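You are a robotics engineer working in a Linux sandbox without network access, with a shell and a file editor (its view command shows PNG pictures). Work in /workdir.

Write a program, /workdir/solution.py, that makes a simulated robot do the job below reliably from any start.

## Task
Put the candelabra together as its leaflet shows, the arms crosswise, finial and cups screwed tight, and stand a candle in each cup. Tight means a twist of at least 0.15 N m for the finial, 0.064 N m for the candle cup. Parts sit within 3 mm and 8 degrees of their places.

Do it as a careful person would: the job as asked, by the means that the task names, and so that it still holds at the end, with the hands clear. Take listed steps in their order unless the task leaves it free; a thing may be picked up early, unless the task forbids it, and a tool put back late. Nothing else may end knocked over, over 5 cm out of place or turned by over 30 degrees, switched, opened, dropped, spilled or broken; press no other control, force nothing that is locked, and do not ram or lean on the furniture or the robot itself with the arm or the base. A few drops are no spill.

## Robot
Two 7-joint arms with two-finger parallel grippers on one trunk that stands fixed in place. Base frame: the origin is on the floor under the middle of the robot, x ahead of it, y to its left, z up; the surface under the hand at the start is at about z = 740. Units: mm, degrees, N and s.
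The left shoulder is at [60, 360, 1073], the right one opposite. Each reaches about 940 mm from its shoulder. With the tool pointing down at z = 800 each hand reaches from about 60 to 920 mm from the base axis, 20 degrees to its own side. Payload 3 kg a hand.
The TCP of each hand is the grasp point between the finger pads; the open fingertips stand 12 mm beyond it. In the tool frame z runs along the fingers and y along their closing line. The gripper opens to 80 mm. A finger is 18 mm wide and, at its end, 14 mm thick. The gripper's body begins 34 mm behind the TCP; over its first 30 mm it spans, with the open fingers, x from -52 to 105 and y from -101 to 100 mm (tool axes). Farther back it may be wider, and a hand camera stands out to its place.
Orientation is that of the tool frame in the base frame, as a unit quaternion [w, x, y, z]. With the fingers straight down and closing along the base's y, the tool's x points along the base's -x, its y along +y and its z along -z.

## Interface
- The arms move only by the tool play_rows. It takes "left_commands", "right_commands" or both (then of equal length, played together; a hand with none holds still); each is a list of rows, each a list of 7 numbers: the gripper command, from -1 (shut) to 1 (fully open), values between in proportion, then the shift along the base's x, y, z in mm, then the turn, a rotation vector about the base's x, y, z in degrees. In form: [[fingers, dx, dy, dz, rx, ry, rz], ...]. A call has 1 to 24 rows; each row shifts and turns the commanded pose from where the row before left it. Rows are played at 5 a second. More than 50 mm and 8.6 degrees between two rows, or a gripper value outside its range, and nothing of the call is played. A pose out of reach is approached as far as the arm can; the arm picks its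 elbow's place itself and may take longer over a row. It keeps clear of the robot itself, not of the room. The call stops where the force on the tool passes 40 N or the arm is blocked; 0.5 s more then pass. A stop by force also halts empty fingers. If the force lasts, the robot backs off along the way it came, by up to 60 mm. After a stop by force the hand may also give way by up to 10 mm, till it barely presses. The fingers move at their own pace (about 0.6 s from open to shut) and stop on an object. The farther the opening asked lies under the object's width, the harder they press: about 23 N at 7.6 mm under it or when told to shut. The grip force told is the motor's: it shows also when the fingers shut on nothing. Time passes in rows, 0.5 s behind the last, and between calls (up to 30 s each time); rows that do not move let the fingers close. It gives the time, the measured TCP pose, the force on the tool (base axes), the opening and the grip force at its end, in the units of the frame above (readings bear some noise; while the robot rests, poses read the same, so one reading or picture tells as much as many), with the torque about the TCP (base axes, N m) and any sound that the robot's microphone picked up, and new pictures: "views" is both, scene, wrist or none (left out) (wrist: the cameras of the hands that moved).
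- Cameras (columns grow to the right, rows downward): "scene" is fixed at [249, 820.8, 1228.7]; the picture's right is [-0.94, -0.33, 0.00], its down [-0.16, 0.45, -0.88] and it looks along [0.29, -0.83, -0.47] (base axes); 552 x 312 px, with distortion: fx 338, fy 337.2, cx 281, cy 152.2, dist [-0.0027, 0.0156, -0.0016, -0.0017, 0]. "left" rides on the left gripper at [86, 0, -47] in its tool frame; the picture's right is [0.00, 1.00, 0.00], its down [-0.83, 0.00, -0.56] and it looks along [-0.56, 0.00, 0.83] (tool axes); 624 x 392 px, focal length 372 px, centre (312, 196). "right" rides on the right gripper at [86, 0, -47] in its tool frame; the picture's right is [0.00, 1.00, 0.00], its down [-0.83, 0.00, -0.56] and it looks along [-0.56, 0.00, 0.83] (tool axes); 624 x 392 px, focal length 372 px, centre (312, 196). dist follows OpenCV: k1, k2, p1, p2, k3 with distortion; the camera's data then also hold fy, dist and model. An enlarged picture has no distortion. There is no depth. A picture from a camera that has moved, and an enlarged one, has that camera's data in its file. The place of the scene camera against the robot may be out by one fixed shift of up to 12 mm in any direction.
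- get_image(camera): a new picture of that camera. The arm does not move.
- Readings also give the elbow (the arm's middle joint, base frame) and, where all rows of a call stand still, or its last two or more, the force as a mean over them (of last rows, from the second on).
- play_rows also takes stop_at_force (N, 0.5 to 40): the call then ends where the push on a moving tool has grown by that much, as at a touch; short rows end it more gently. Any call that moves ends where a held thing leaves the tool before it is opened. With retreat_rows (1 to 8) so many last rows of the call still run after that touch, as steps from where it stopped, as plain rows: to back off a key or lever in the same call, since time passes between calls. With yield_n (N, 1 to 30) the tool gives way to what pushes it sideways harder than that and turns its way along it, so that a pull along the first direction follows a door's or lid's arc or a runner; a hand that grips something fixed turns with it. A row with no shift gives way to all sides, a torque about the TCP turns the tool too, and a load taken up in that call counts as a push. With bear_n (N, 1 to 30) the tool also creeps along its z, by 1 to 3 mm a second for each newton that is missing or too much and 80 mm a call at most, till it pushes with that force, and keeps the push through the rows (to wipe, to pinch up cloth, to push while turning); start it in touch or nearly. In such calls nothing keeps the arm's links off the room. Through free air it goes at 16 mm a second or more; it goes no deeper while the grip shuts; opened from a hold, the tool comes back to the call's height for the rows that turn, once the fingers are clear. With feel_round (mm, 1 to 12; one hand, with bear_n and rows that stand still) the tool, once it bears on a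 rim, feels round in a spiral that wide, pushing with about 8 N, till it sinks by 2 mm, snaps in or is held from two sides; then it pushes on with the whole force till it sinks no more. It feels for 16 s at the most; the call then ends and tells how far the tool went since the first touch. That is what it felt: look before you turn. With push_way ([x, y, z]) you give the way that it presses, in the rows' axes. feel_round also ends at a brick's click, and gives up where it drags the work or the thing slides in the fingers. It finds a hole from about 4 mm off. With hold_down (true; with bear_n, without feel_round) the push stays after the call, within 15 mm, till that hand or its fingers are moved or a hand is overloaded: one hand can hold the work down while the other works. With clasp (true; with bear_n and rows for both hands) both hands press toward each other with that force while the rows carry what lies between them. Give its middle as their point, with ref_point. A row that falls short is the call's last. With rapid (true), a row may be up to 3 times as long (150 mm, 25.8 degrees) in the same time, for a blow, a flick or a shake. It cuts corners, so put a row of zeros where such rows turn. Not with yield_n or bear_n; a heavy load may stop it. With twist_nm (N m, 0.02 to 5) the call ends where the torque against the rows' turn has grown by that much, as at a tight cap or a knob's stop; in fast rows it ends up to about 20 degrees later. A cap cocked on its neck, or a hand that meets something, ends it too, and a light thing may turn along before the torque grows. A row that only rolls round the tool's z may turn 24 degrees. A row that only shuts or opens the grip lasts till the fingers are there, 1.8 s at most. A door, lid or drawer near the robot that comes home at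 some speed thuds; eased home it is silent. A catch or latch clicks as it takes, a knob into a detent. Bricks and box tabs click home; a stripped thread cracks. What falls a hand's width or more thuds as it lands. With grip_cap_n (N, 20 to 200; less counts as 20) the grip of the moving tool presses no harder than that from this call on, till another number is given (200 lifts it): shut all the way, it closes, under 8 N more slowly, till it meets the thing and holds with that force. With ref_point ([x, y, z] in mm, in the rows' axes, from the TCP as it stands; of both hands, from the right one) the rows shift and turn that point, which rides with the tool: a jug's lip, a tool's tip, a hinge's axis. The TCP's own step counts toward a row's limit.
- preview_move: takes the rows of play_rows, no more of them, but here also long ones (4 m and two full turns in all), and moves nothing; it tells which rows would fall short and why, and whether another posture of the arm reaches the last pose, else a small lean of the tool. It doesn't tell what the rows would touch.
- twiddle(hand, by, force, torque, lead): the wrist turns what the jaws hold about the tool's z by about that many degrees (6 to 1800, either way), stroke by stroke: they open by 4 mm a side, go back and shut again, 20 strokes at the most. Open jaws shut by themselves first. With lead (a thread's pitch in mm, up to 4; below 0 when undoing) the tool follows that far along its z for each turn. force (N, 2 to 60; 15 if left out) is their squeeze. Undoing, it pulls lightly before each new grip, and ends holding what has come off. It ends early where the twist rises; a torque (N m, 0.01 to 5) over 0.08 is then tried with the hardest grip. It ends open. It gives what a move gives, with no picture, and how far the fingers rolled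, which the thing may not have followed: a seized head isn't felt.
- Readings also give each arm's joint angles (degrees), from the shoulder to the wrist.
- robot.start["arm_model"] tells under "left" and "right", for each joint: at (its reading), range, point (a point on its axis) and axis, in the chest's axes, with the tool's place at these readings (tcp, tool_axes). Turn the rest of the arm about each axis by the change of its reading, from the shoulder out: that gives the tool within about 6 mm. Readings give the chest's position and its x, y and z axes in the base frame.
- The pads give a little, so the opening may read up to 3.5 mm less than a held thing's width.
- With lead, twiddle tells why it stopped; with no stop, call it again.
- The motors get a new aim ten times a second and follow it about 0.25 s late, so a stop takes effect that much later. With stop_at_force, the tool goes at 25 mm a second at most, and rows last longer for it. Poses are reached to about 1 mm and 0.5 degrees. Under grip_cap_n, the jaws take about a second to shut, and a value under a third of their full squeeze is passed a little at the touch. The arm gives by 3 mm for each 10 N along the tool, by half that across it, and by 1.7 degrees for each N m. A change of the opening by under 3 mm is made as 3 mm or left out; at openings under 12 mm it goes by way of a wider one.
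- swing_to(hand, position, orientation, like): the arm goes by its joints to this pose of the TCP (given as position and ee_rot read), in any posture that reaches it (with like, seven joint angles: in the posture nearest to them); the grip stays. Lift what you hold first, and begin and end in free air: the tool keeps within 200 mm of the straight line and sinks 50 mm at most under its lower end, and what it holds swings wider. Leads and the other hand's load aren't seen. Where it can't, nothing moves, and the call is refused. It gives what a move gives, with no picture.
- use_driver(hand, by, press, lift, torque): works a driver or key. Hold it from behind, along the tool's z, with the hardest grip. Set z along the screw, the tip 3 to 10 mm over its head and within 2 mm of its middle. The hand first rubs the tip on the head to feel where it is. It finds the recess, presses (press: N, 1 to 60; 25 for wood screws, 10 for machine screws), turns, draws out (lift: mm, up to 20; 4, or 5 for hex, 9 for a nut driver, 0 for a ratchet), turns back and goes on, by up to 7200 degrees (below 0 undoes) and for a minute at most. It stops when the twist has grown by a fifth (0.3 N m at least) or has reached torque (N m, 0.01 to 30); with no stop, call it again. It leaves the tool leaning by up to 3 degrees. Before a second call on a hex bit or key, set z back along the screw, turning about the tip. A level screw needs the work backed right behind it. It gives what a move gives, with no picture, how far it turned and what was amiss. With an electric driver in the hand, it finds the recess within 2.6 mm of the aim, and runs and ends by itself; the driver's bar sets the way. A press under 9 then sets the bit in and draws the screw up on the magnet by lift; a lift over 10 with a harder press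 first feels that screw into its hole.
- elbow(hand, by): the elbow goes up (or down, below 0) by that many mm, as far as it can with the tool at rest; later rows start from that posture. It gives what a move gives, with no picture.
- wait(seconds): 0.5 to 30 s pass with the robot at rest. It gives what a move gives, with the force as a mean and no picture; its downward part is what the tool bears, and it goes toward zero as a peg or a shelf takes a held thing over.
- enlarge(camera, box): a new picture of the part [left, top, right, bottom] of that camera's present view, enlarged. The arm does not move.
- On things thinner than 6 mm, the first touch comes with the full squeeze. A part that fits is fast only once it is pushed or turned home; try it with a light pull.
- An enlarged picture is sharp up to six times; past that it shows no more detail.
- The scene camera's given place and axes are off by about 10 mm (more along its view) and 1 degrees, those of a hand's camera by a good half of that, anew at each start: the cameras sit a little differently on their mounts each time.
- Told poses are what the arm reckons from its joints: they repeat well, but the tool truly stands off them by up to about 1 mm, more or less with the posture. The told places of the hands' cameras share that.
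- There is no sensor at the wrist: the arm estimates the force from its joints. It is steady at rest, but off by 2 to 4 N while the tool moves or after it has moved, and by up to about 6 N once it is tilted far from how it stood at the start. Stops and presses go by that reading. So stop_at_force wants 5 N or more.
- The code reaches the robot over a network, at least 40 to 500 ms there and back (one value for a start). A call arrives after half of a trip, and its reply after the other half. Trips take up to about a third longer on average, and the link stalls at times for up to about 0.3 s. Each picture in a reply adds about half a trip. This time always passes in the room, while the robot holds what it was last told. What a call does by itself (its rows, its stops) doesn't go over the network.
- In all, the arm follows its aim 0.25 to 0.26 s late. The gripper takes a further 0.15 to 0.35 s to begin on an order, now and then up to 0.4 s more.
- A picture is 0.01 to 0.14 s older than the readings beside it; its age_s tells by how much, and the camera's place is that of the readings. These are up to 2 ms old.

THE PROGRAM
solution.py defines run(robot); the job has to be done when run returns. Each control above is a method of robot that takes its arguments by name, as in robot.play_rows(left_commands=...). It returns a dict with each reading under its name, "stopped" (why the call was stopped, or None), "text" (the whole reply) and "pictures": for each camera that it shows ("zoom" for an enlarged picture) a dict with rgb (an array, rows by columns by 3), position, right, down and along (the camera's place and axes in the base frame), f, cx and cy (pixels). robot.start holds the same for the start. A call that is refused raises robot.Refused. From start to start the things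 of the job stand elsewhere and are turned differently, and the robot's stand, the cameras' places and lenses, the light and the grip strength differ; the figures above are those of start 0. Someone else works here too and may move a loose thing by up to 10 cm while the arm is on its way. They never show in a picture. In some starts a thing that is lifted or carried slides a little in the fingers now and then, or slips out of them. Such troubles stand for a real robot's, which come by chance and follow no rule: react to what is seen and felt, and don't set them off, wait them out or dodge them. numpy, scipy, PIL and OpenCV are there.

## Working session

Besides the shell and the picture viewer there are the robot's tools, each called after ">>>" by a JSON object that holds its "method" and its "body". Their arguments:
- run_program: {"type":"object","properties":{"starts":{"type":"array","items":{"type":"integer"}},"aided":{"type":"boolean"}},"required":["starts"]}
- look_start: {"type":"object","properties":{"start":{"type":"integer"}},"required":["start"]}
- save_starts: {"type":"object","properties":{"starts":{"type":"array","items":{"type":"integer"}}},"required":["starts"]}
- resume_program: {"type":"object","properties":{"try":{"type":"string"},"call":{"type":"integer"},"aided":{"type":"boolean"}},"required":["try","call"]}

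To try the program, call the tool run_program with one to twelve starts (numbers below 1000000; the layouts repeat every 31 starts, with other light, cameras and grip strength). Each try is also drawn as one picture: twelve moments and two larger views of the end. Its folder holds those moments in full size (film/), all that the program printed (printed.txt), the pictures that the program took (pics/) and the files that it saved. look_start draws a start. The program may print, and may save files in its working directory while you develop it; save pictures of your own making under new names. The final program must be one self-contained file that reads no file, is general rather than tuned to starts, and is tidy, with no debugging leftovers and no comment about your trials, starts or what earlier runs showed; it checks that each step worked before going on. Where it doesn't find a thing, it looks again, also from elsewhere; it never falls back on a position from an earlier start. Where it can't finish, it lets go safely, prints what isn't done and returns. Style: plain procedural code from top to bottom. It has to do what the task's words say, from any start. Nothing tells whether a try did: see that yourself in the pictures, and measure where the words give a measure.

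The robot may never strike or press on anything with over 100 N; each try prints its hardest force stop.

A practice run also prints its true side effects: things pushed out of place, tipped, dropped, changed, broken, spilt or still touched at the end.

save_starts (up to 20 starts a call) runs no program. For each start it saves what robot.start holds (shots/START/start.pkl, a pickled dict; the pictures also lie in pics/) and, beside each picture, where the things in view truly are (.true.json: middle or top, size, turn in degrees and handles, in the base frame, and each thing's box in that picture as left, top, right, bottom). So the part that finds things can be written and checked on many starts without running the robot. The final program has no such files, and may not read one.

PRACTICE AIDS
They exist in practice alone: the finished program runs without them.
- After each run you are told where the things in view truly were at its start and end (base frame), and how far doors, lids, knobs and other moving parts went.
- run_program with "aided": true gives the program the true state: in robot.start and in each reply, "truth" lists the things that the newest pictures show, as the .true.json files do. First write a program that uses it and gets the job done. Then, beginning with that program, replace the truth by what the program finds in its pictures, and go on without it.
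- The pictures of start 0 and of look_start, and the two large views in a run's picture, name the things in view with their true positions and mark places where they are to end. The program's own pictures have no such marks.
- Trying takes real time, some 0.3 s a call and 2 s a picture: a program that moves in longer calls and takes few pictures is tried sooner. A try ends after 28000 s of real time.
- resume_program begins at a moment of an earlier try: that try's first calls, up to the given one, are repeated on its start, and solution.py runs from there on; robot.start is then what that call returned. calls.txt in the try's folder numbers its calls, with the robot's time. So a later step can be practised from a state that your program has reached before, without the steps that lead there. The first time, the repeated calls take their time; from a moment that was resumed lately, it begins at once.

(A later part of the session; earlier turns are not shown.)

```bash
cd /workdir; ls -l --time-style=+%H:%M:%S runs/025_start*/{log.txt,film.png,cp_113.pkl,solution.py} runs/022_start*/{log.txt,film.png} 2>/dev/null | awk '{print $6,$7}'; cat > dev/lg.sh <<'EOF'
#!/bin/bash
# lg.sh RUN [from] [to]: compact log
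awk -v a=${2:-0} -v b=${3:-99999} '{n=substr($1,2)+0; if(n>=a&&n<=b) print}' /workdir/runs/$1/log.txt | grep -vE "elbow|   fit (post|long arm|short arm) (0\.[789]|1\.0)|  truth a foot.*cover" | sed -E "s/\(. the force on the tool changed.*//; s/hand\): the force on the tool changed.*/force/" | cut -c1-${W:-150}
EOF
chmod +x dev/lg.sh; dev/lg.sh 025_start3 360 900 | grep -v "grip cup\|width\|CHECK"
```

```text
00:00:00 runs/022_start0/film.png
02:39:50 runs/022_start0/log.txt
00:00:00 runs/022_start2/film.png
02:43:38 runs/022_start2/log.txt
00:00:00 runs/022_start4/film.png
02:42:50 runs/022_start4/log.txt
00:00:00 runs/022_start5/film.png
02:42:48 runs/022_start5/log.txt
03:14:42 runs/025_start3/cp_113.pkl
00:00:00 runs/025_start3/film.png
03:53:36 runs/025_start3/log.txt
03:12:45 runs/025_start3/solution.py
00:00:00 runs/025_start5/film.png
04:04:23 runs/025_start5/log.txt
03:12:43 runs/025_start5/solution.py
#365 t663    reply ["stopped in row 21 (right force
#365 t668 put on cup (0, 0) left 1.11 above seat 3.11 [1.3, -0.6, 1.6]
#366 t669 screw cup right 225.76 115.76
#386 t794    twiddle 1054.00 the twist at the wrist rose to the torque asked for [128.2, -0.3, 0.0]
#389 t799    snug [-0.14, 0.1, 0.68] [0.6, -0.6, 1.0]
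#393 t803    fit cup 0.98 [0.0, -0.0, -0.2] <682.4,-60.9,809.1 y-0.7 t0.0>
#393 t803 seated cup -0.16
#398 t809    fit cup 0.95 [0.9, 0.7, 0.0] <744.1,-198.1,740.0 y164.9 t0.0>
#412 t831    truth a foot[582, -60, 812] y-91 ng arm[582, -60, 808] y-1 rt arm[582, -60, 857] y89
#418 t837    reply ["stopped in row 20 (right force
#418 t842 put on cup (0, 0) left 2.31 above seat 4.31 [-1.0, -1.6, 0.8]
#419 t843 screw cup right 60.51 -64.49
#437 t960    twiddle 1064.00 the twist at the wrist rose to the torque asked for [-22.1, 0.1, 0.0]
#440 t964    snug [0.05, 0.04, 0.39] [1.2, -0.8, 0.5]
#444 t968    fit post 0.66 [-0.7, -0.3, 0.0] <580.9,-60.5,740.0 y-1.5 t0.0>
#444 t968    fit short arm 0.64 [0.0, 0.0, 0.0] <580.9,-60.5,846.0 y85.9 t0.0>
#444 t968    fit cup 1.00 [-0.0, 0.0, -0.1] <480.8,-58.9,809.0 y-1.2 t0.0>
#444 t968 seated cup -0.08
#448 t974    fit cup 0.90 [-1.2, 0.3, 0.0] <758.0,-277.9,740.0 y-162.7 t0.0>
#461 t993    truth a foot[581, -61, 812] y-92 ng arm[581, -61, 808] y-1 rt arm[581, -61, 857] y89
#461 t993    fit post 0.67 [-0.1, 0.4, 0.0] <580.9,-60.1,740.0 y-1.4 t0.0>
#467 t998    reply ["stopped in row 17 (right force
#469 t1004 put on cup (0, 0) left 7.50 above seat 9.50 [0.8, 1.1, 2.0]
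#474 t1011 put on cup (1.6, 0) left 0.98 above seat 2.98 [0.7, 1.2, 3.8]
#475 t1012 screw cup right 149.90 24.90
#494 t1133    twiddle 1064.00 the twist at the wrist rose to the torque asked for [64.2, 0.3, -0.0]
#497 t1138    snug [-0.15, -0.22, 0.2] [0.1, 0.4, 0.4]
#501 t1142    fit cup 1.00 [-0.0, -0.1, -0.7] <580.4,5.2,858.8 y88.4 t0.0>
#501 t1142 seated cup -0.74
#506 t1150    fit cup 0.94 [-0.0, -0.9, 0.0] <791.5,-472.8,740.0 y153.9 t0.0>
#519 t1169    truth a foot[578, -58, 812] y-92 ng arm[579, -59, 808] y-2 rt arm[579, -58, 857] y89
#525 t1175    reply ["stopped in row 19 (right force
#525 t1180 put on cup (0, 0) left 0.90 above seat 2.90 [-1.2, 0.8, 0.5]
#526 t1181 screw cup right 149.67 24.67
#544 t1298    twiddle 1064.00 the twist at the wrist rose to the torque asked for [61.8, 0.4, 0.0]
#547 t1303    snug [0.03, 0.11, 0.47] [-3.3, 0.0, 3.1]
#551 t1308    fit cup 1.00 [0.1, -0.0, -0.4] <575.2,-122.6,859.0 y85.9 t0.0>
#551 t1308 seated cup -0.45
#555 t1312    fit candle 0.58 [0.4, 1.4, 0.0] <463.2,-271.7,740.0 y0.0 t0.0>
#566 t1330    grip candle [0.86, 0.86, 0.61, 0.56] [-0.0, -0.0, -0.4] free 0.91 [0.0, 0.0, -0.4] 0.92
#566 t1330    truth a foot[580, -59, 812] y-95 ng arm[580, -59, 808] y-4 rt arm[580, -59, 857] y86
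#566 t1330    fit cup 0.74 [0.1, 0.0, 0.1] <680.2,-66.1,809.2 y-4.3 t0.0>
#572 t1336    reply ["stopped in row 18 (right force
#574 t1341    grip candle [0.0, 0.0, 0.0, 0.0] [0.0, 0.0, 0.0] free 0.00 [0.0, 0.0, 0.0] 0.23
#574 t1341 put on candle (0, 0) left 24.30 above seat 23.30 [-1.6, 0.9, 0.3]
#579 t1346    reply ["stopped in row 6 (right force
#581 t1348    grip candle [0.0, 0.0, 0.0, 0.0] [0.0, 0.0, 0.0] free 0.00 [0.0, 0.0, 0.0] 0.39
#581 t1348 put on candle (1.6, 0) left 26.77 above seat 25.77 [-0.5, 1.0, 0.6]
#586 t1353    reply ["stopped in row 24 (right force
#588 t1360    grip candle [0.0, 0.0, 0.0, 0.0] [0.0, 0.0, 0.0] free 0.00 [0.0, 0.0, 0.0] 0.30
#588 t1360 put on candle (-1.6, 0) left 4.07 above seat 3.07 [0.7, 0.2, 1.5]
#593 t1364    reply ["stopped in row 8 (right force
#595 t1367    grip candle [0.0, 0.0, 0.0, 0.0] [0.0, 0.0, 0.0] free 0.00 [0.0, 0.0, 0.0] 0.13
#595 t1367 put on candle (0, 1.6) left 3.57 above seat 2.57 [-0.7, 2.8, 2.2]
#600 t1371    reply ["stopped in row 8 (right force
#602 t1375    grip candle [0.0, 0.0, 0.0, 0.0] [0.0, 0.0, 0.0] free 0.00 [0.0, 0.0, 0.0] 0.23
#602 t1375 put on candle (0, -1.6) left 3.97 above seat 2.97 [-1.6, -2.8, 1.8]
#607 t1379    reply ["stopped in row 9 (right force
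#607 t1381 put on candle (3.2, 0) left 2.97 above seat 1.97 [-0.9, 1.3, 2.4]
#612 t1386 seated candle 0.00
#615 t1390    fit candle 0.62 [-0.5, 0.3, 0.0] <605.6,-319.5,740.0 y0.0 t0.0>
#629 t1412    grip candle [0.64, 0.64, 0.26, 0.24] [0.0, -0.1, 0.2] free 0.81 [0.5, -0.2, -1.2] 2.80
#629 t1412    truth a foot[584, -58, 812] y-96 ng arm[585, -58, 808] y-5 rt arm[585, -58, 857] y85
#629 t1412    fit cup 0.98 [-0.1, -0.0, 0.1] <484.6,-49.2,809.2 y-5.0 t0.0>
#634 t1422    reply ["stopped in row 9 (right force
#636 t1426    grip candle [0.0, 0.0, 0.0, 0.0] [0.0, 0.0, 0.0] free 0.00 [0.0, 0.0, 0.0] 0.01
#636 t1426 put on candle (0, 0) left 4.20 above seat 3.20 [-1.1, 0.6, 1.5]
#641 t1430    reply ["stopped in row 7 (right force
#643 t1433    grip candle [0.0, 0.0, 0.0, 0.0] [0.0, 0.0, 0.0] free 0.00 [0.0, 0.0, 0.0] 0.35
#643 t1433 put on candle (1.6, 0) left 3.99 above seat 2.99 [7.7, -0.3, 0.0]
#648 t1437    reply ["stopped in row 8 (right force
#650 t1440    grip candle [0.0, 0.0, 0.0, 0.0] [0.0, 0.0, 0.0] free 0.00 [0.0, 0.0, 0.0] 0.71
#650 t1440 put on candle (-1.6, 0) left 4.19 above seat 3.19 [0.0, 0.0, 2.2]
#655 t1444    reply ["stopped in row 7 (right force
#657 t1448    grip candle [0.0, 0.0, 0.0, 0.0] [0.0, 0.0, 0.0] free 0.00 [0.0, 0.0, 0.0] 0.41
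#657 t1448 put on candle (0, 1.6) left 4.59 above seat 3.59 [-1.6, -4.3, 1.6]
#662 t1452    reply ["stopped in row 7 (right force
#664 t1455    grip candle [0.0, 0.0, 0.0, 0.0] [0.0, 0.0, 0.0] free 0.00 [0.0, 0.0, 0.0] 0.12
#664 t1455 put on candle (0, -1.6) left 3.99 above seat 2.99 [2.0, 4.9, -0.9]
#669 t1459    reply ["stopped in row 8 (right force
#671 t1462    grip candle [0.0, 0.0, 0.0, 0.0] [0.0, 0.0, 0.0] free 0.00 [0.0, 0.0, 0.0] 0.38
#671 t1462 put on candle (3.2, 0) left 4.69 above seat 3.69 [3.8, 0.5, 2.2]
#676 t1466    reply ["stopped in row 4 (right force
#678 t1469    grip candle [0.0, 0.0, 0.0, 0.0] [0.0, 0.0, 0.0] free 0.00 [0.0, 0.0, 0.0] 0.69
#678 t1469 put on candle (-3.2, 0) left 6.49 above seat 5.49 [-1.4, 1.0, 0.4]
#680 t1473 PRINT setback: the candle does not go on
#690 t1486    grip candle [0.89, 0.46, 0.55, 0.33] [0.1, 0.1, -0.1] free 0.88 [0.5, 1.3, -2.4] 1.16
#693 t1490    reply ["stopped in row 10 (right force
#693 t1492 set down candle 0.60
#698 t1498    fit candle 0.65 [-0.2, -0.3, 0.0] <401.1,-120.0,740.0 y-109.8 t0.0>
#711 t1518    grip candle [0.76, 0.76, 0.35, 0.34] [0.0, -0.1, 0.4] free 0.84 [0.1, -0.2, 0.1] 0.98
#711 t1518    truth a foot[585, -60, 812] y-96 ng arm[585, -60, 808] y-6 rt arm[585, -60, 857] y84
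#711 t1518    fit cup 0.97 [-0.1, -0.0, 0.1] <484.9,-49.7,809.3 y-5.8 t0.0>
#716 t1527    reply ["stopped in row 12 (right force
#718 t1531    grip candle [0.0, 0.0, 0.0, 0.0] [0.0, 0.0, 0.0] free 0.00 [0.0, 0.0, 0.0] 0.11
#718 t1531 put on candle (0, 0) left 4.20 above seat 3.20 [1.6, 0.5, -0.8]
#723 t1535    reply ["stopped in row 6 (right force
#725 t1538    grip candle [0.0, 0.0, 0.0, 0.0] [0.0, 0.0, 0.0] free 0.00 [0.0, 0.0, 0.0] 0.51
#725 t1538 put on candle (1.6, 0) left 5.76 above seat 4.76 [-0.1, -0.2, 1.3]
#730 t1542    reply ["stopped in row 9 (right force
#732 t1546    grip candle [0.0, 0.0, 0.0, 0.0] [0.0, 0.0, 0.0] free 0.00 [0.0, 0.0, 0.0] 0.07
#732 t1546 put on candle (-1.6, 0) left 4.16 above seat 3.16 [-1.1, -0.2, 2.6]
#737 t1550    reply ["stopped in row 7 (right force
#739 t1553    grip candle [0.0, 0.0, 0.0, 0.0] [0.0, 0.0, 0.0] free 0.00 [0.0, 0.0, 0.0] 0.37
#739 t1553 put on candle (0, 1.6) left 4.06 above seat 3.06 [0.3, -3.8, 1.8]
#744 t1557    reply ["stopped in row 7 (right force
#746 t1560    grip candle [0.0, 0.0, 0.0, 0.0] [0.0, 0.0, 0.0] free 0.00 [0.0, 0.0, 0.0] 0.48
#746 t1560 put on candle (0, -1.6) left 3.96 above seat 2.96 [0.9, 3.8, 0.5]
#751 t1564    reply ["stopped in row 8 (right force
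#753 t1568    grip candle [0.0, 0.0, 0.0, 0.0] [0.0, 0.0, 0.0] free 0.00 [0.0, 0.0, 0.0] 0.51
#753 t1568 put on candle (3.2, 0) left 4.06 above seat 3.06 [0.0, -1.3, 2.9]
#758 t1572    reply ["stopped in row 7 (right force
#760 t1575    grip candle [0.0, 0.0, 0.0, 0.0] [0.0, 0.0, 0.0] free 0.00 [0.0, 0.0, 0.0] 0.65
#760 t1575 put on candle (-3.2, 0) left 4.56 above seat 3.56 [-8.4, 2.5, 3.2]
#762 t1578 PRINT setback: the candle does not go on
#772 t1592    grip candle [0.68, 0.41, 0.49, 0.28] [0.1, 0.1, 0.1] free 0.77 [0.3, 1.0, -1.7] 0.88
#775 t1596    reply ["stopped in row 10 (right force
#775 t1598 set down candle 0.30
#780 t1604    fit candle 0.62 [-0.7, -0.7, 0.0] <422.7,39.1,740.0 y-109.6 t0.0>
#793 t1623    grip candle [0.83, 0.83, 0.58, 0.39] [0.0, 0.0, -0.4] free 0.88 [2.0, -0.7, -3.0] 0.68
#793 t1623    truth a foot[587, -63, 812] y-97 ng arm[587, -63, 808] y-7 rt arm[587, -63, 857] y83
#793 t1623    fit cup 0.96 [-0.1, -0.0, -0.0] <487.2,-51.3,809.3 y-7.0 t0.0>
#800 t1635    reply ["stopped in row 10 (right force
#802 t1639    grip candle [0.0, 0.0, 0.0, 0.0] [0.0, 0.0, 0.0] free 0.00 [0.0, 0.0, 0.0] 0.24
#802 t1639 put on candle (0, 0) left 3.60 above seat 2.60 [-1.7, -1.1, 0.5]
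#807 t1643    reply ["stopped in row 8 (right force
#809 t1646    grip candle [0.0, 0.0, 0.0, 0.0] [0.0, 0.0, 0.0] free 0.00 [0.0, 0.0, 0.0] 0.50
#809 t1646 put on candle (1.6, 0) left 3.44 above seat 2.44 [4.1, -1.8, -0.2]
#814 t1650    reply ["stopped in row 6 (right force
#816 t1653    grip candle [0.0, 0.0, 0.0, 0.0] [0.0, 0.0, 0.0] free 0.00 [0.0, 0.0, 0.0] 0.24
#816 t1653 put on candle (-1.6, 0) left 3.04 above seat 2.04 [-2.1, 1.8, 0.9]
#821 t1657    reply ["stopped in row 7 (right force
#823 t1660    grip candle [0.0, 0.0, 0.0, 0.0] [0.0, 0.0, 0.0] free 0.00 [0.0, 0.0, 0.0] 0.04
#823 t1660 put on candle (0, 1.6) left 4.24 above seat 3.24 [-2.2, -0.5, 1.2]
#828 t1664    reply ["stopped in row 8 (right force
#830 t1668    grip candle [0.0, 0.0, 0.0, 0.0] [0.0, 0.0, 0.0] free 0.00 [0.0, 0.0, 0.0] 0.30
#830 t1668 put on candle (0, -1.6) left 3.04 above seat 2.04 [1.3, 3.9, -0.7]
#835 t1672    reply ["stopped in row 8 (right force
#837 t1675    grip candle [0.0, 0.0, 0.0, 0.0] [0.0, 0.0, 0.0] free 0.00 [0.0, 0.0, 0.0] 0.10
#837 t1675 put on candle (3.2, 0) left 3.14 above seat 2.14 [0.8, 0.5, 2.2]
#840 t1677    reply ["stopped in row 7 (right force
#842 t1680    grip candle [0.0, 0.0, 0.0, 0.0] [0.0, 0.0, 0.0] free 0.00 [0.0, 0.0, 0.0] 0.19
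#842 t1680 put on candle (-3.2, 0) left 4.04 above seat 3.04 [-1.0, 0.5, 0.8]
#844 t1684 PRINT setback: the candle does not go on
#854 t1697    grip candle [0.96, 0.98, 0.49, 0.31] [0.1, 0.0, 0.0] free 0.98 [0.2, 0.4, -0.8] 0.70
#857 t1701    reply ["stopped in row 10 (right force
#857 t1704 set down candle 0.50
#862 t1709    fit candle 0.68 [-1.5, -4.5, 0.0] <379.5,-83.8,740.0 y-109.6 t0.0>
#875 t1728    grip candle [0.0, 0.0, 0.0, 0.37] [-0.0, 0.1, -17.1] free 0.67 [-0.1, 2.2, -17.3] 2.87
#875 t1728    truth a foot[584, -65, 812] y-99 ng arm[585, -65, 808] y-8 rt arm[585, -65, 857] y82
#875 t1728    fit cup 0.98 [-0.6, 0.2, -0.2] <484.2,-50.2,809.1 y-8.4 t0.0>
#880 t1738    reply ["stopped in row 8 (right force
#882 t1741    grip candle [0.0, 0.0, 0.0, 0.0] [0.0, 0.0, 0.0] free 0.00 [0.0, 0.0, 0.0] 0.18
#882 t1741 put on candle (0, 0) left 9.00 above seat 8.00 [-0.3, 0.9, -0.2]
#887 t1745    reply ["stopped in row 9 (right force
#889 t1749    grip candle [0.0, 0.0, 0.0, 0.0] [0.0, 0.0, 0.0] free 0.00 [0.0, 0.0, 0.0] 0.15
#889 t1749 put on candle (1.6, 0) left 5.96 above seat 4.96 [-0.9, 3.7, -0.3]
#894 t1753    reply ["stopped in row 4 (right force
#896 t1755    grip candle [0.0, 0.0, 0.0, 0.0] [0.0, 0.0, 0.0] free 0.00 [0.0, 0.0, 0.0] 0.18
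#896 t1755 put on candle (-1.6, 0) left 9.56 above seat 8.56 [-0.2, 0.4, 0.5]
#899 t1757    reply ["stopped in row 7 (right force
```

```bash
cd /workdir; ls; wc -l src/*.py; cat mk.sh; cat src/a_head.py src/b_shapes.py
```

```text
__pycache__
dev
lay.png
lay.py
mk.sh
ortho.py
pics
reach.py
runs
sc_a.png
sc_b.png
sc_c.png
shots
solution.py
src
src_old1
start0
tab.py
tab.txt
v.png
v_bead.png
v_bell.png
v_cand.png
v_coll.png
v_cup.png
v_fini.png
v_long.png
v_shor.png
   72 src/a_head.py
   79 src/b_shapes.py
  247 src/c_fit.py
  209 src/d_arm.py
  144 src/e_find.py
  336 src/f_plan.py
  188 src/g_track.py
  280 src/h_act.py
  106 src/i_job.py
 1661 total
#!/bin/bash
# mk.sh [experiment file]: development build
cd /workdir; cat src/[a-y]_*.py dev/z_dev.py $1 > solution.py; python3 -m py_compile solution.py
"""Assembles the candelabra: bell cover, long arm, bead, short arm, collar, finial, cups, candles.

Units are mm and degrees. A pose is a 4 x 4 matrix. A thing's own frame has its origin in the
middle of its underside and z along its axis; an arm runs along its own x.
"""
import cv2
import numpy as np
from scipy import ndimage
from scipy.optimize import least_squares
from scipy.spatial.transform import Rotation

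TABLE = 740.0
UP = np.array([0.0, 0.0, 1.0])
HANDS = ("left", "right")

state = {}


# ---------------------------------------------------------------- poses

def turn(vector):
    """The rotation matrix of a rotation vector in degrees."""
    return cv2.Rodrigues(np.radians(np.asarray(vector, float)))[0]


def turn_vector(rotation):
    return np.degrees(Rotation.from_matrix(rotation).as_rotvec())


def make_pose(position, rotation=np.eye(3)):
    pose = np.eye(4)
    pose[:3, :3] = rotation
    pose[:3, 3] = position
    return pose


def inverse(pose):
    return make_pose(-pose[:3, :3].T @ pose[:3, 3], pose[:3, :3].T)


def apply(pose, points):
    return np.asarray(points, float) @ pose[:3, :3].T + pose[:3, 3]


def shifted(pose, step):
    return make_pose(pose[:3, 3] + step, pose[:3, :3])


def wrap(angle, period=360.0):
    return (angle + period / 2) % period - period / 2


def heading(vector):
    return np.degrees(np.arctan2(vector[1], vector[0]))


def way(angle):
    return np.array([np.cos(np.radians(angle)), np.sin(np.radians(angle)), 0.0])


def angle_between(a, b):
    return np.degrees(np.arccos(np.clip(np.dot(a, b), -1, 1)))


def tool_axes(yaw, pitch=0.0, roll=0.0):
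    """Fingers down, the camera looking toward yaw; pitch lifts the fingers that way."""
    return turn([0, 0, yaw]) @ turn([0, -pitch, 0]) @ turn([roll, 0, 0]) @ np.diag([-1.0, 1.0, -1.0])


def tool_yaw(pose):
    return heading(pose[:3, 1]) - 90.0


# ---------------------------------------------------------------- shapes
# A shape is a list of convex pieces, each a set of corner points.

def ring(radius, z, count=40, x=0.0):
    a = (np.arange(count) + 0.5) * 2 * np.pi / count
    return np.stack([x + radius * np.cos(a), radius * np.sin(a), np.full(count, float(z))], 1)


def lathe(*profiles, count=40, x=0.0):
    """Turned pieces, each from a convex list of (radius, height)."""
    return [np.vstack([ring(r, z, count, x) for r, z in profile]) for profile in profiles]


def block(xs, ys, zs):
    return np.array([[x, y, z] for x in xs for y in ys for z in zs], float)


def arm_shape(span, tube):
    """A hub, and on each side a tube along the points (x, z) and a dish with its stud."""
    pieces = lathe([(14.5, 0), (14.5, 13.2), (13.7, 14)])
    around = ring(4.7, 0, 16)
    for side in (-1, 1):
        pieces += lathe([(9.0, 0), (9.0, 12)], [(22.0, 12), (22.0, DISH_TOP)],
                        [(2.9, DISH_TOP), (2.9, 21), (2.0, 22)], x=side * span)
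        hoops = [around[:, [2, 0, 1]] + [side * x, 0, z] for x, z in tube]
        pieces += [np.vstack(pair) for pair in zip(hoops, hoops[1:])]
    return pieces


SPAN = {"long arm": 100.0, "short arm": 64.0}
DISH_TOP = 14.0
SHAPE = {
    "foot": lathe([(64, 0), (64, 16), (60, 20)], count=72),
    "post": lathe([(7.07, 20), (7.07, 127), (5.7, 128)], count=4) + lathe([(2.9, 128), (2.9, 143.8), (2.0, 145)], count=24),
    "bell cover": lathe([(27.6, 0), (27.6, 3), (22.4, 10), (15.5, 17)], [(15.5, 17), (12.5, 25)],
                        [(12.5, 25), (13.6, 36)]),
    "long arm": arm_shape(100, [(12, 7), (26, 9), (44, 17.5), (52, 19), (62, 17.3), (84, 8.2), (94, 7)]),
    "bead": lathe([(10.7, 0), (15.3, 5), (18.1, 11), (18.9, 18), (18.1, 25), (15.3, 31), (10.7, 36)]),
    "short arm": arm_shape(64, [(12, 7), (58, 7)]),
    "collar": lathe([(11.8, 0), (15.4, 3.3), (15.4, 9), (11.8, 12.2)]),
    "finial": lathe([(12.2, 0), (12.2, 3.5), (8.7, 9.4)], [(8.7, 9.4), (8.7, 16.4)],
                    [(9.6, 16.4), (13.5, 22.8), (13.5, 35.6), (0.1, 49.3)]),
    "cup": lathe([(12.2, 0), (12.2, 11)], [(17, 11), (20, 13.7), (21.4, 18), (21.7, 37.5), (21.1, 39)]),
    "candle": lathe([(18, 0), (18, 44)]),
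    "leaflet": [np.vstack([block((0, 190), (-210, 210), (0, 5)), block((125,), (-210, 210), (262,))])],
}
CORNERS = {kind: np.vstack(pieces) for kind, pieces in SHAPE.items()}
HEIGHT = {kind: corners[:, 2].max() for kind, corners in CORNERS.items()}
RADIUS = {kind: np.hypot(corners[:, 0], corners[:, 1]).max() for kind, corners in CORNERS.items()}
MATERIAL = {"foot": "dark", "bead": "dark", "candle": "wax", "leaflet": "wax"}
COUNT = {"foot": 1, "bell cover": 1, "long arm": 1, "bead": 1, "short arm": 1, "collar": 1, "finial": 1,
         "cup": 4, "candle": 4}
TILTS = {"bell cover": (0, 112, 180), "bead": (0, 90), "finial": (0, 90), "cup": (0, 90, 180), "candle": (0, 90)}


def finger_shape(opening, margin):
    inner = opening / 2 - 3 - margin
    return [np.vstack([block((-9 - margin, 9 + margin), (side * inner, side * (opening / 2 + thick + margin)), (z,))
                       for thick, z in ((14, 10.5 + margin), (26, -34))]) for side in (-1, 1)]


def middle(kind, pose):
    return apply(pose, [0, 0, HEIGHT[kind] / 2])


def tilt(pose):
    return angle_between(pose[:3, 2], UP)


def grounded(kind, pose):
    """The pose raised or lowered till the thing touches the table."""
    return shifted(pose, UP * (TABLE - apply(pose, CORNERS["foot" if kind == "post" else kind])[:, 2].min()))


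def resting(kind, spot, yaw=0.0, lean=0.0):
    """The pose on the table with the middle over spot, the axis leaning toward yaw."""
    rotation = turn([0, 0, yaw]) @ turn([0, lean, 0])
    return grounded(kind, make_pose([*spot[:2], TABLE] - rotation[:, 2] * HEIGHT[kind] / 2, rotation))
```

```bash
cd /workdir; cat src/c_fit.py src/d_arm.py
```

```text
# ---------------------------------------------------------------- fitting shapes to pictures

def camera_pose(view):
    return view["tool"] @ state["mount"][view["hand"]]


def project(view, camera, points):
    local = apply(inverse(camera), points)
    return view["f"] * local[..., :2] / np.maximum(local[..., 2:], 1.0) + view["centre"]


def ground_point(view, pixel, z):
    """Where the rays through pixels meet the height z."""
    camera = camera_pose(view)
    rays = (np.asarray(pixel, float) - view["centre"]) / view["f"] @ camera[:3, :2].T + camera[:3, 2]
    return camera[:3, 3] + rays * (z - camera[2, 3]) / np.minimum(rays[..., 2:], -1e-3)


def draw(view, pieces, pose, mask=None):
    """Paints the silhouette of a shape into a mask of the picture's size."""
    if mask is None:
        mask = np.zeros(view["rgb"].shape[:2], np.uint8)
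    camera = inverse(pose) @ camera_pose(view)
    for piece in pieces:
        if np.min((piece - camera[:3, 3]) @ camera[:3, 2]) > 8:
            hull = cv2.convexHull(np.rint(project(view, camera, piece) * 16).astype(np.int32))
            cv2.fillConvexPoly(mask, hull, 1, shift=4)
    return mask


def outline(view, camera, pieces, count):
    """About count points on a shape's silhouette, with their outward normals in the picture.

    The camera's pose and the points are in the shape's own frame.
    """
    starts, ends, hulls = [], [], []
    for piece in pieces:
        if np.min((piece - camera[:3, 3]) @ camera[:3, 2]) > 8:
            flat = project(view, camera, piece)
            order = cv2.convexHull(flat.astype(np.float32), returnPoints=False)[:, 0]
            starts.append(piece[order])
            ends.append(piece[np.roll(order, -1)])
            hulls.append(flat[order])
    if not hulls:
        return np.zeros((0, 3)), np.zeros((0, 2))
    starts, ends = np.vstack(starts), np.vstack(ends)
    sides = project(view, camera, ends) - project(view, camera, starts)
    lengths = np.linalg.norm(sides, axis=1) + 1e-9
    run = np.cumsum(lengths)
    spacing = max(1.0, run[-1] / count)
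    marks = np.arange(spacing / 2, run[-1], spacing)
    side = np.searchsorted(run, marks)
    share = 1 - (run[side] - marks) / lengths[side]
    points = starts[side] + (ends[side] - starts[side]) * share[:, None]
    normals = sides[side][:, ::-1] * [1, -1] / lengths[side, None]
    beyond = project(view, camera, points) + 0.6 * normals
    free = np.ones(len(points), bool)
    for hull in hulls if len(hulls) > 1 else ():
        outward = (np.roll(hull, -1, 0) - hull)[:, ::-1] * [1, -1]
        free &= (beyond @ outward.T - np.sum(hull * outward, 1)).max(1) > 0
    return points[free], normals[free]


def sample(image, pixels):
    pixels = pixels.astype(np.float32)
    return cv2.remap(image, pixels[..., 0], pixels[..., 1], cv2.INTER_LINEAR, borderMode=cv2.BORDER_REPLICATE)


def find_edges(view, material, pixels, normals, reach):
    """Along each normal: how far off the best edge of that material lies, and how clear it is."""
    step = max(0.5, reach / 14)
    half = int(round(max(1.0, step) / step))
    side = 2 * half
    span = int(np.ceil(reach / step))
    offsets = np.arange(-span - side - 1, span + side + 2) * step
    line = pixels[:, None] + offsets[None, :, None] * normals[:, None]
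    across = 0.8 * normals[:, None, ::-1] * [1, -1]
    colour = (sample(view["rgb"], line - across) + sample(view["rgb"], line + across)) / 2
    middle = np.arange(side, len(offsets) - side)
    inner, outer = colour[:, middle - side], colour[:, middle + side]
    contrast = np.log((inner.sum(2) + 25) / (outer.sum(2) + 25))
    if material == "brass":
        signal, clear = colour @ [1, 0, -1], (brassiness(inner) - brassiness(outer)) / 0.2
    elif material == "dark":
        signal, clear = -colour.sum(2), -contrast / 0.3
    else:
        signal, clear = colour.sum(2), contrast / 0.2
    slope = signal[:, middle - half] - signal[:, middle + half]
    if material == "shaded wax":
        slope, clear = np.abs(slope), np.abs(clear) * 1.6
    clear = np.clip(clear, 0, 1)
    response = slope * clear * np.exp(-0.5 * (offsets[middle] / reach) ** 2)
    peak = (slope[:, 1:-1] >= slope[:, :-2]) & (slope[:, 1:-1] >= slope[:, 2:])
    best = np.argmax(response[:, 1:-1] * peak, 1) + 1
    row = np.arange(len(best))
    a, b, c = slope[row, best - 1], slope[row, best], slope[row, best + 1]
    fine = np.clip(0.5 * (a - c) / np.minimum(a - 2 * b + c, -1e-6), -0.5, 0.5)
    return offsets[middle[best]] + fine * step, clear[row, best] * peak[row, best - 1]


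def brassiness(colour):
    return (colour[..., 0] - colour[..., 2]) / (colour[..., 0] + colour[..., 2] + 12.0)


def match_edges(view, kind, pose, reach, extra=()):
    """Outline points of a thing with normals, the pixels where its edges were found, and weights."""
    camera = inverse(pose) @ camera_pose(view)
    pieces = [*SHAPE[kind], *extra]
    points, normals = outline(view, camera, pieces, min(70 + 40 * len(pieces), 600))
    pixels = project(view, camera, points)
    height, width = view["hidden"].shape
    shown = np.all((pixels > 2) & (pixels < [width - 3, height - 3]), 1)
    column, row = np.rint(pixels[shown]).astype(int).T
    shown[shown] = view["hidden"][row, column] == 0
    points, normals, pixels = points[shown], normals[shown], pixels[shown]
    zoom = np.maximum(0.45 * view["f"] / np.linalg.norm(points - camera[:3, 3], axis=1), 1.0)
    offsets, weights = np.zeros(0), np.zeros(0)
    if len(points):
        shaded = kind == "candle" and np.linalg.norm(camera[:3, 3]) < 230
        material = "shaded wax" if shaded else MATERIAL.get(kind, "brass")
        offsets, weights = find_edges(view, material, pixels, normals * zoom[:, None], reach)
    return {"points": points, "normals": normals, "found": pixels + (offsets * zoom)[:, None] * normals,
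            "weights": weights, "zoom": zoom, "shown": shown.mean() if len(shown) else 0.0}


def misfit(view, camera, pose, match):
    pixels = project(view, inverse(pose) @ camera, match["points"])
    return np.sum((pixels - match["found"]) * match["normals"], 1) / match["zoom"]


def nudged(pose, change, pivot):
    """The pose shifted by change[:3] and turned by change[3:] about a point of its own."""
    rotation = turn(change[3:]) @ pose[:3, :3]
    return make_pose(apply(pose, pivot) + change[:3] - rotation @ pivot, rotation)


def robust_solve(residuals, weights, slack, offset, scale):
    """The change that best removes the residuals, outliers aside; offset + change is held to slack."""
    free = np.flatnonzero(slack > 0)
    base = residuals(np.zeros(len(slack)))
    slopes = np.stack([(residuals(0.01 * np.eye(len(slack))[i]) - base) / 0.01 for i in free], 1)
    step = np.zeros(len(free))
    for _ in range(6):
        trust = weights / (1 + ((base + slopes @ step) / scale) ** 2) ** 2
        normal = slopes.T @ (slopes * trust[:, None]) + np.diag(slack[free] ** -2.0)
        step = -np.linalg.solve(normal, slopes.T @ (trust * base) + offset[free] / slack[free] ** 2)
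    change = np.zeros(len(slack))
    change[free] = step
    return change


def narrowing(reach):
    return [reach * 0.6 ** i for i in range(9) if reach * 0.6 ** i > 2.0] + [2.0, 2.0]


def fit(views, kind, pose, slack, reach=6.0, extra=()):
    """Fits a thing's pose, with the extra pieces that it carries, to the edges in the views.

    slack tells how far it may shift along and turn about the base's x, y and z; 0 is not at all,
    and None for z keeps it on the table. Returns the pose, the share of its visible outline that
    lies on edges, and the largest share that one view shows.
    """
    on_table = slack[2] is None
    slack, total = np.array([value or 0.0 for value in slack]), np.zeros(6)
    cameras = [camera_pose(view) for view in views]

    def moved(change):
        result = nudged(pose, change, UP * HEIGHT[kind] / 2)
        return grounded(kind, result) if on_table else result

    def residuals(change):
        result = moved(change)
        return np.concatenate([misfit(v, c, result, m) for v, c, m in zip(views, cameras, matches)])

    for width in narrowing(reach):
        matches = [match_edges(view, kind, pose, width, extra) for view in views]
        weights = np.concatenate([match["weights"] for match in matches])
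        shown = max(match["shown"] for match in matches)
        if weights.sum() < 8:
            return pose, 0.0, shown
        change = robust_solve(residuals, weights, slack, total, 0.6 * width)
        errors = residuals(change)
        pose, total = moved(change), total + change
    return pose, float(np.mean((np.abs(errors) < 1.2) & (weights > 0.4))), shown


def table_slack(kind, pose):
    """How a thing that rests on the table can be off."""
    lying = 45 < tilt(pose) < 150
    return [30, 30, None, 8 * lying, 8 * lying, 20 * (lying or kind in SPAN or kind in ("post", "leaflet"))]


def masked(view, *subjects):
    """The view with the fingers marked as hidden, and all known things that cover or look like the subjects."""
    hidden = draw(view, finger_shape(view["opening"], state["doubt"]), view["tool"])
    held = state["held"].get(view["hand"])

    def place(thing):
        return view["tool"] @ thing["grip"] if thing is held else thing["pose"]

    def distance(thing):
        return np.linalg.norm(middle(thing["kind"], place(thing)) - camera_pose(view)[:3, 3])

    for thing in state["things"]:
        backdrop = (subjects and subjects[0]["kind"] not in MATERIAL and thing["kind"] in MATERIAL
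                    and (thing["kind"] in ("foot", "leaflet") or distance(thing) > distance(subjects[0])))
        if not backdrop and not among(thing, subjects):
            draw(view, SHAPE[thing["kind"]], place(thing), hidden)
    return dict(view, hidden=cv2.dilate(hidden, np.ones((5, 5), np.uint8)))


def among(thing, things):
    return any(thing is other for other in things)


def in_sight(view, kind, pose):
    pixels = project(view, camera_pose(view), apply(pose, CORNERS[kind][::7]))
    return np.mean(np.all((pixels > 0) & (pixels < view["rgb"].shape[1::-1]), 1)) > 0.3


def calibrate(views, things, reach, shift=8.0, swivel=0.6):
    """Adjusts how the cameras sit on the hands together with the places of the things."""
    pairs = [(masked(view, thing), i) for view in views for i, thing in enumerate(things)
             if in_sight(view, thing["kind"], thing["pose"])]
    slack = np.concatenate([([shift] * 3 + [swivel] * 3) * 2]
                           + [np.multiply(table_slack(t["kind"], t["pose"])[5] > 0, [0, 0, 0, 0, 0, 20]) + [30, 30, 0, 0, 0, 0]
                              for t in things])
    total = np.zeros(len(slack))

    def adjusted(change):
        change = change.reshape(-1, 6)
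        mounts = {hand: nudged(state["mount"][hand], step, np.zeros(3)) for hand, step in zip(HANDS, change)}
        return mounts, [nudged(t["pose"], step, np.zeros(3)) if step.any() else t["pose"] for t, step in zip(things, change[2:])]

    def residuals(change):
        mounts, poses = adjusted(change)
        return np.concatenate([misfit(view, view["tool"] @ mounts[view["hand"]], poses[i], match)
                               for (view, i), match in zip(pairs, matches)])

    for width in narrowing(reach):
        matches = [match_edges(view, things[i]["kind"], things[i]["pose"], width) for view, i in pairs]
        change = robust_solve(residuals, np.concatenate([match["weights"] for match in matches]), slack, total, 0.6 * width)
        state["mount"], poses = adjusted(change)
        total += change
        for thing, pose in zip(things, poses):
            thing["pose"] = pose

# ---------------------------------------------------------------- moving the arms

SHOULDER = {"left": np.array([60.0, 360.0, 1073.0]), "right": np.array([60.0, -360.0, 1073.0])}
SIDE = {"left": 1.0, "right": -1.0}
WRIST_MIDDLE = {"left": -45.0, "right": 45.0}
WRIST_RANGE = 162.0
UPPER_ARM, FOREARM = 326.6, 392.8
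NEAREST, FARTHEST = 262.0, 712.0
PARK = {hand: make_pose([440, 420 * SIDE[hand], 1070], tool_axes(-90 * SIDE[hand])) for hand in HANDS}
OTHER = {"left": "right", "right": "left"}


class Setback(Exception):
    """A step went wrong in a way that calls for a new look and a new plan."""


def note(reply):
    state["reply"] = reply
    return reply


def reading(hand, name):
    return state["reply"][f"{hand}_{name}"]


def measured(hand):
    w, x, y, z = reading(hand, "ee_rot")
    return make_pose(reading(hand, "position"), Rotation.from_quat([x, y, z, w]).as_matrix())


def unit(vectors):
    return vectors / np.maximum(np.linalg.norm(vectors, axis=-1, keepdims=True), 1e-9)


def dot(a, b):
    return np.sum(a * b, -1, keepdims=True)


def posture(hand, poses):
    """The elbow-up posture for each tool pose.

    Returns the reach used, the last joint's angle, points of wrist and elbow, and how far the
    wrist is bent down and sideways.
    """
    along = poses[:, :3, 2]
    flange = poses[:, :3, 3] - 207 * along
    radial = unit((flange - SHOULDER[hand]) * [1, 1, 0])
    outward = radial + UP * dot(along, radial)
    for _ in range(6):
        offset = unit(outward - along * dot(outward, along))
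        wrist = flange - 88 * offset
        reach = np.linalg.norm(wrist - SHOULDER[hand], axis=1)
        line = (wrist - SHOULDER[hand]) / reach[:, None]
        above = unit(UP - line * line[:, 2:])
        bend = np.arccos(np.clip((reach ** 2 + FOREARM ** 2 - UPPER_ARM ** 2) / (2 * reach * FOREARM), -1, 1))[:, None]
        dip = bend + np.radians(12.1)
        lead, over = line * np.cos(dip) - above * np.sin(dip), line * np.sin(dip) + above * np.cos(dip)
        down = -dot(along, over)
        outward = lead * np.where(down < 0, -1, 1) + 0.1 * over * dot(lead, along)
    last = np.degrees(np.arctan2(-dot(offset, poses[:, :3, 1]), -dot(offset, poses[:, :3, 0])))[:, 0]
    elbow = wrist - FOREARM * (line * np.cos(bend) - above * np.sin(bend))
    points = np.stack([wrist, wrist + 55 * np.cross(offset, along), wrist - 130 * lead - 30 * UP, elbow], 1)
    return reach, wrap(last - WRIST_MIDDLE[hand]), points, down[:, 0], np.abs(dot(along, np.cross(line, above)))[:, 0]


def strain(hand, poses):
    """For each tool pose: 0 if it is easy for the arm, rising to 1 where it is out of reach."""
    reach, last, points, down, sideways = posture(hand, poses)
    apart = np.linalg.norm(poses[:, :2, 3] - PARK[OTHER[hand]][:2, 3], axis=1)
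    limits = [(reach - FARTHEST) / 50, (NEAREST - reach) / 40, (np.abs(last) - WRIST_RANGE) / 20,
              (-0.35 - down) / 0.4, np.minimum(0.1 - down, sideways - 0.2) / 0.1,
              (-250 - SIDE[hand] * poses[:, 1, 3]) / 40, (220 - apart) / 30,
              (state["table"]["right"] + 165 - points[:, 3, 1]) / 25, (points[:, 3, 1] - 520) / 25]
    return np.maximum(np.max(limits, 0) + 1, 0)


def tool_angles(hand, pose):
    """Yaw, pitch and roll of a tool pose, the yaw on the side that the last joint allows."""
    yaw, pitch, roll = Rotation.from_matrix(pose[:3, :3] @ np.diag([-1.0, 1.0, -1.0])).as_euler("ZYX", degrees=True)
    about = heading(pose[:3, 3] - SHOULDER[hand]) + WRIST_MIDDLE[hand] + posture(hand, pose[None])[1][0]
    return np.array([about + wrap(yaw - about), -pitch, roll])


def between(hand, start, goal, mm=30.0, degrees=7.5):
    """Evenly spaced poses from start (left out) to goal."""
    first, last = tool_angles(hand, start), tool_angles(hand, goal)
    size = max(np.linalg.norm(goal[:3, 3] - start[:3, 3]) / mm, np.abs(last - first).sum() / degrees)
    return [make_pose(start[:3, 3] + (goal[:3, 3] - start[:3, 3]) * share, tool_axes(*first + (last - first) * share))
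            for share in np.linspace(0, 1, int(np.ceil(size - 1e-6)) + 1)[1:]]


def backed(pose, distance):
    """The tool pose drawn back along the fingers."""
    return shifted(pose, -distance * pose[:3, 2])


def play(hand, poses, **options):
    """Moves the tool through the poses. Returns why it was stopped, or None."""
    fingers = state["opening"][hand] / 40 - 1
    for first in range(0, len(poses), 24):
        part = poses[first:first + 24]
        rows = [[float(v) for v in (fingers, *(b[:3, 3] - a[:3, 3]), *turn_vector(b[:3, :3] @ a[:3, :3].T))]
                for a, b in zip([state["aim"][hand]] + part, part)]
        reply = note(state["robot"].play_rows(**{f"{hand}_commands": rows}, **options))
        stopped = reply["stopped"] or ("out of reach" if "out of reach" in reply["text"] else None)
        state["aim"][hand] = measured(hand) if stopped else part[-1]
        if hand in state["held"] and ("left the tool" in reply["text"] or reading(hand, "grip_width") < 4):
            raise Setback(f"the {state['held'][hand]['kind']} slipped out of the fingers")
        if stopped:
            return stopped
    return None


def joint_pose(hand, joints):
    """The tool's pose at these joint angles."""
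    model, pose = state["model"][hand], make_pose(state["reply"]["chest position"])
    for axis, point, change in zip(model["axis"], model["point"], np.subtract(joints, model["at"])):
        rotation = turn(np.multiply(axis, change))
        pose = pose @ make_pose(point - rotation @ point, rotation)
    return pose @ make_pose(model["tcp"], np.transpose(model["tool_axes"]))


def raise_elbow(hand):
    """Brings back an elbow that has wandered sideways, in steps that barely move the tool."""
    pose = state["aim"][hand]
    x, y, z, w = Rotation.from_matrix(pose[:3, :3]).as_quat()
    lowest, highest = np.transpose(state["model"][hand]["range"])

    def error(angles, third):
        gap = inverse(pose) @ joint_pose(hand, angles)
        return [*gap[:3, 3], *4 * turn_vector(gap[:3, :3]), angles[2] - third]

    for _ in range(3):
        joints = np.array(reading(hand, "joint angles"))
        for share in (0.0, 0.5, 0.75) if abs(joints[2]) > 8 else ():
            goal = least_squares(error, joints, args=(share * joints[2],)).x
            if np.linalg.norm(error((joints + goal) / 2, 0)[:6]) < 5 and np.all((lowest + 4 < goal) & (goal < highest - 4)):
                break
        else:
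            return
        try:
            reply = note(state["robot"].swing_to(hand=hand, position=pose[:3, 3].tolist(), orientation=[w, x, y, z], like=goal.tolist()))
        except state["robot"].Refused:
            return
        trace("elbow", joints[2], reading(hand, "joint angles")[2], np.abs(reading(hand, "joint angles") - goal).max())
        if reply["stopped"]:
            state["aim"][hand] = measured(hand)
            raise Setback(reply["stopped"])
        if abs(reading(hand, "joint angles")[2] - joints[2]) < 2:
            return


def follow(hand, path):
    """Moves the tool along a path through free air, minding the elbow after every few degrees round the shoulder."""
    bearings = [heading(pose[:3, 3] - SHOULDER[hand]) for pose in [state["aim"][hand]] + path]
    swept = np.cumsum(np.abs(np.diff(bearings)))
    legs = int(np.ceil(swept[-1] / 22 + 1e-6))
    ends = [int(np.searchsorted(swept, swept[-1] * leg / legs)) + 1 for leg in range(1, legs)] + [len(path)]
    for first, last in zip([0] + ends, ends):
        stopped = play(hand, path[first:last] + path[last - 1:last])
        if stopped:
            raise Setback(stopped)
        if swept[-1] > 8:
            raise_elbow(hand)


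def glide(hand, goal, mm=25.0):
    """Moves the tool straight to the goal through free air."""
    follow(hand, between(hand, state["aim"][hand], goal, mm) or [goal])


def settle(hand, goal):
    """Brings the tool to the goal nearby and takes out what the arm falls short."""
    glide(hand, goal, 10)
    for _ in range(2):
        error = goal[:3, 3] - measured(hand)[:3, 3]
        if 0.25 < np.linalg.norm(error) < 4:
            play(hand, [shifted(state["aim"][hand], error)] * 2)


def feel(hand, step, mm=3.0, force=7.0):
    """Shifts the tool slowly by step, stopping at a touch. Returns how much of the way is left."""
    start = measured(hand)[:3, 3]
    goal = shifted(state["aim"][hand], step)
    play(hand, between(hand, state["aim"][hand], goal, mm) + [goal], stop_at_force=force)
    return np.dot(start + step - measured(hand)[:3, 3], unit(step))


def set_fingers(hand, opening):
    state["opening"][hand] = opening
    play(hand, [state["aim"][hand]])
    return reading(hand, "grip_width")


def make_view(hand, picture):
    """A hand camera's picture. Its pose is reckoned from the tool's, as that is what the arm is steered by."""
    rgb = np.asarray(picture["rgb"], np.float32)
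    if hand not in state["mount"]:
        axes = Rotation.from_matrix(np.transpose([picture["right"], picture["down"], picture["along"]])).as_matrix()
        state["mount"][hand] = inverse(measured(hand)) @ make_pose(picture["position"], axes)
        state["gain"][hand] = 100 / np.median(rgb[:280].reshape(-1, 3), 0)
    return {"hand": hand, "rgb": rgb * state["gain"][hand], "tool": measured(hand), "opening": reading(hand, "grip_width"),
            "f": picture["f"], "centre": np.array([picture["cx"], picture["cy"]]) - 0.5}


def look(hand):
    note(state["robot"].wait(seconds=0.5))
    return make_view(hand, state["robot"].get_image(camera=hand)["pictures"][hand])
```

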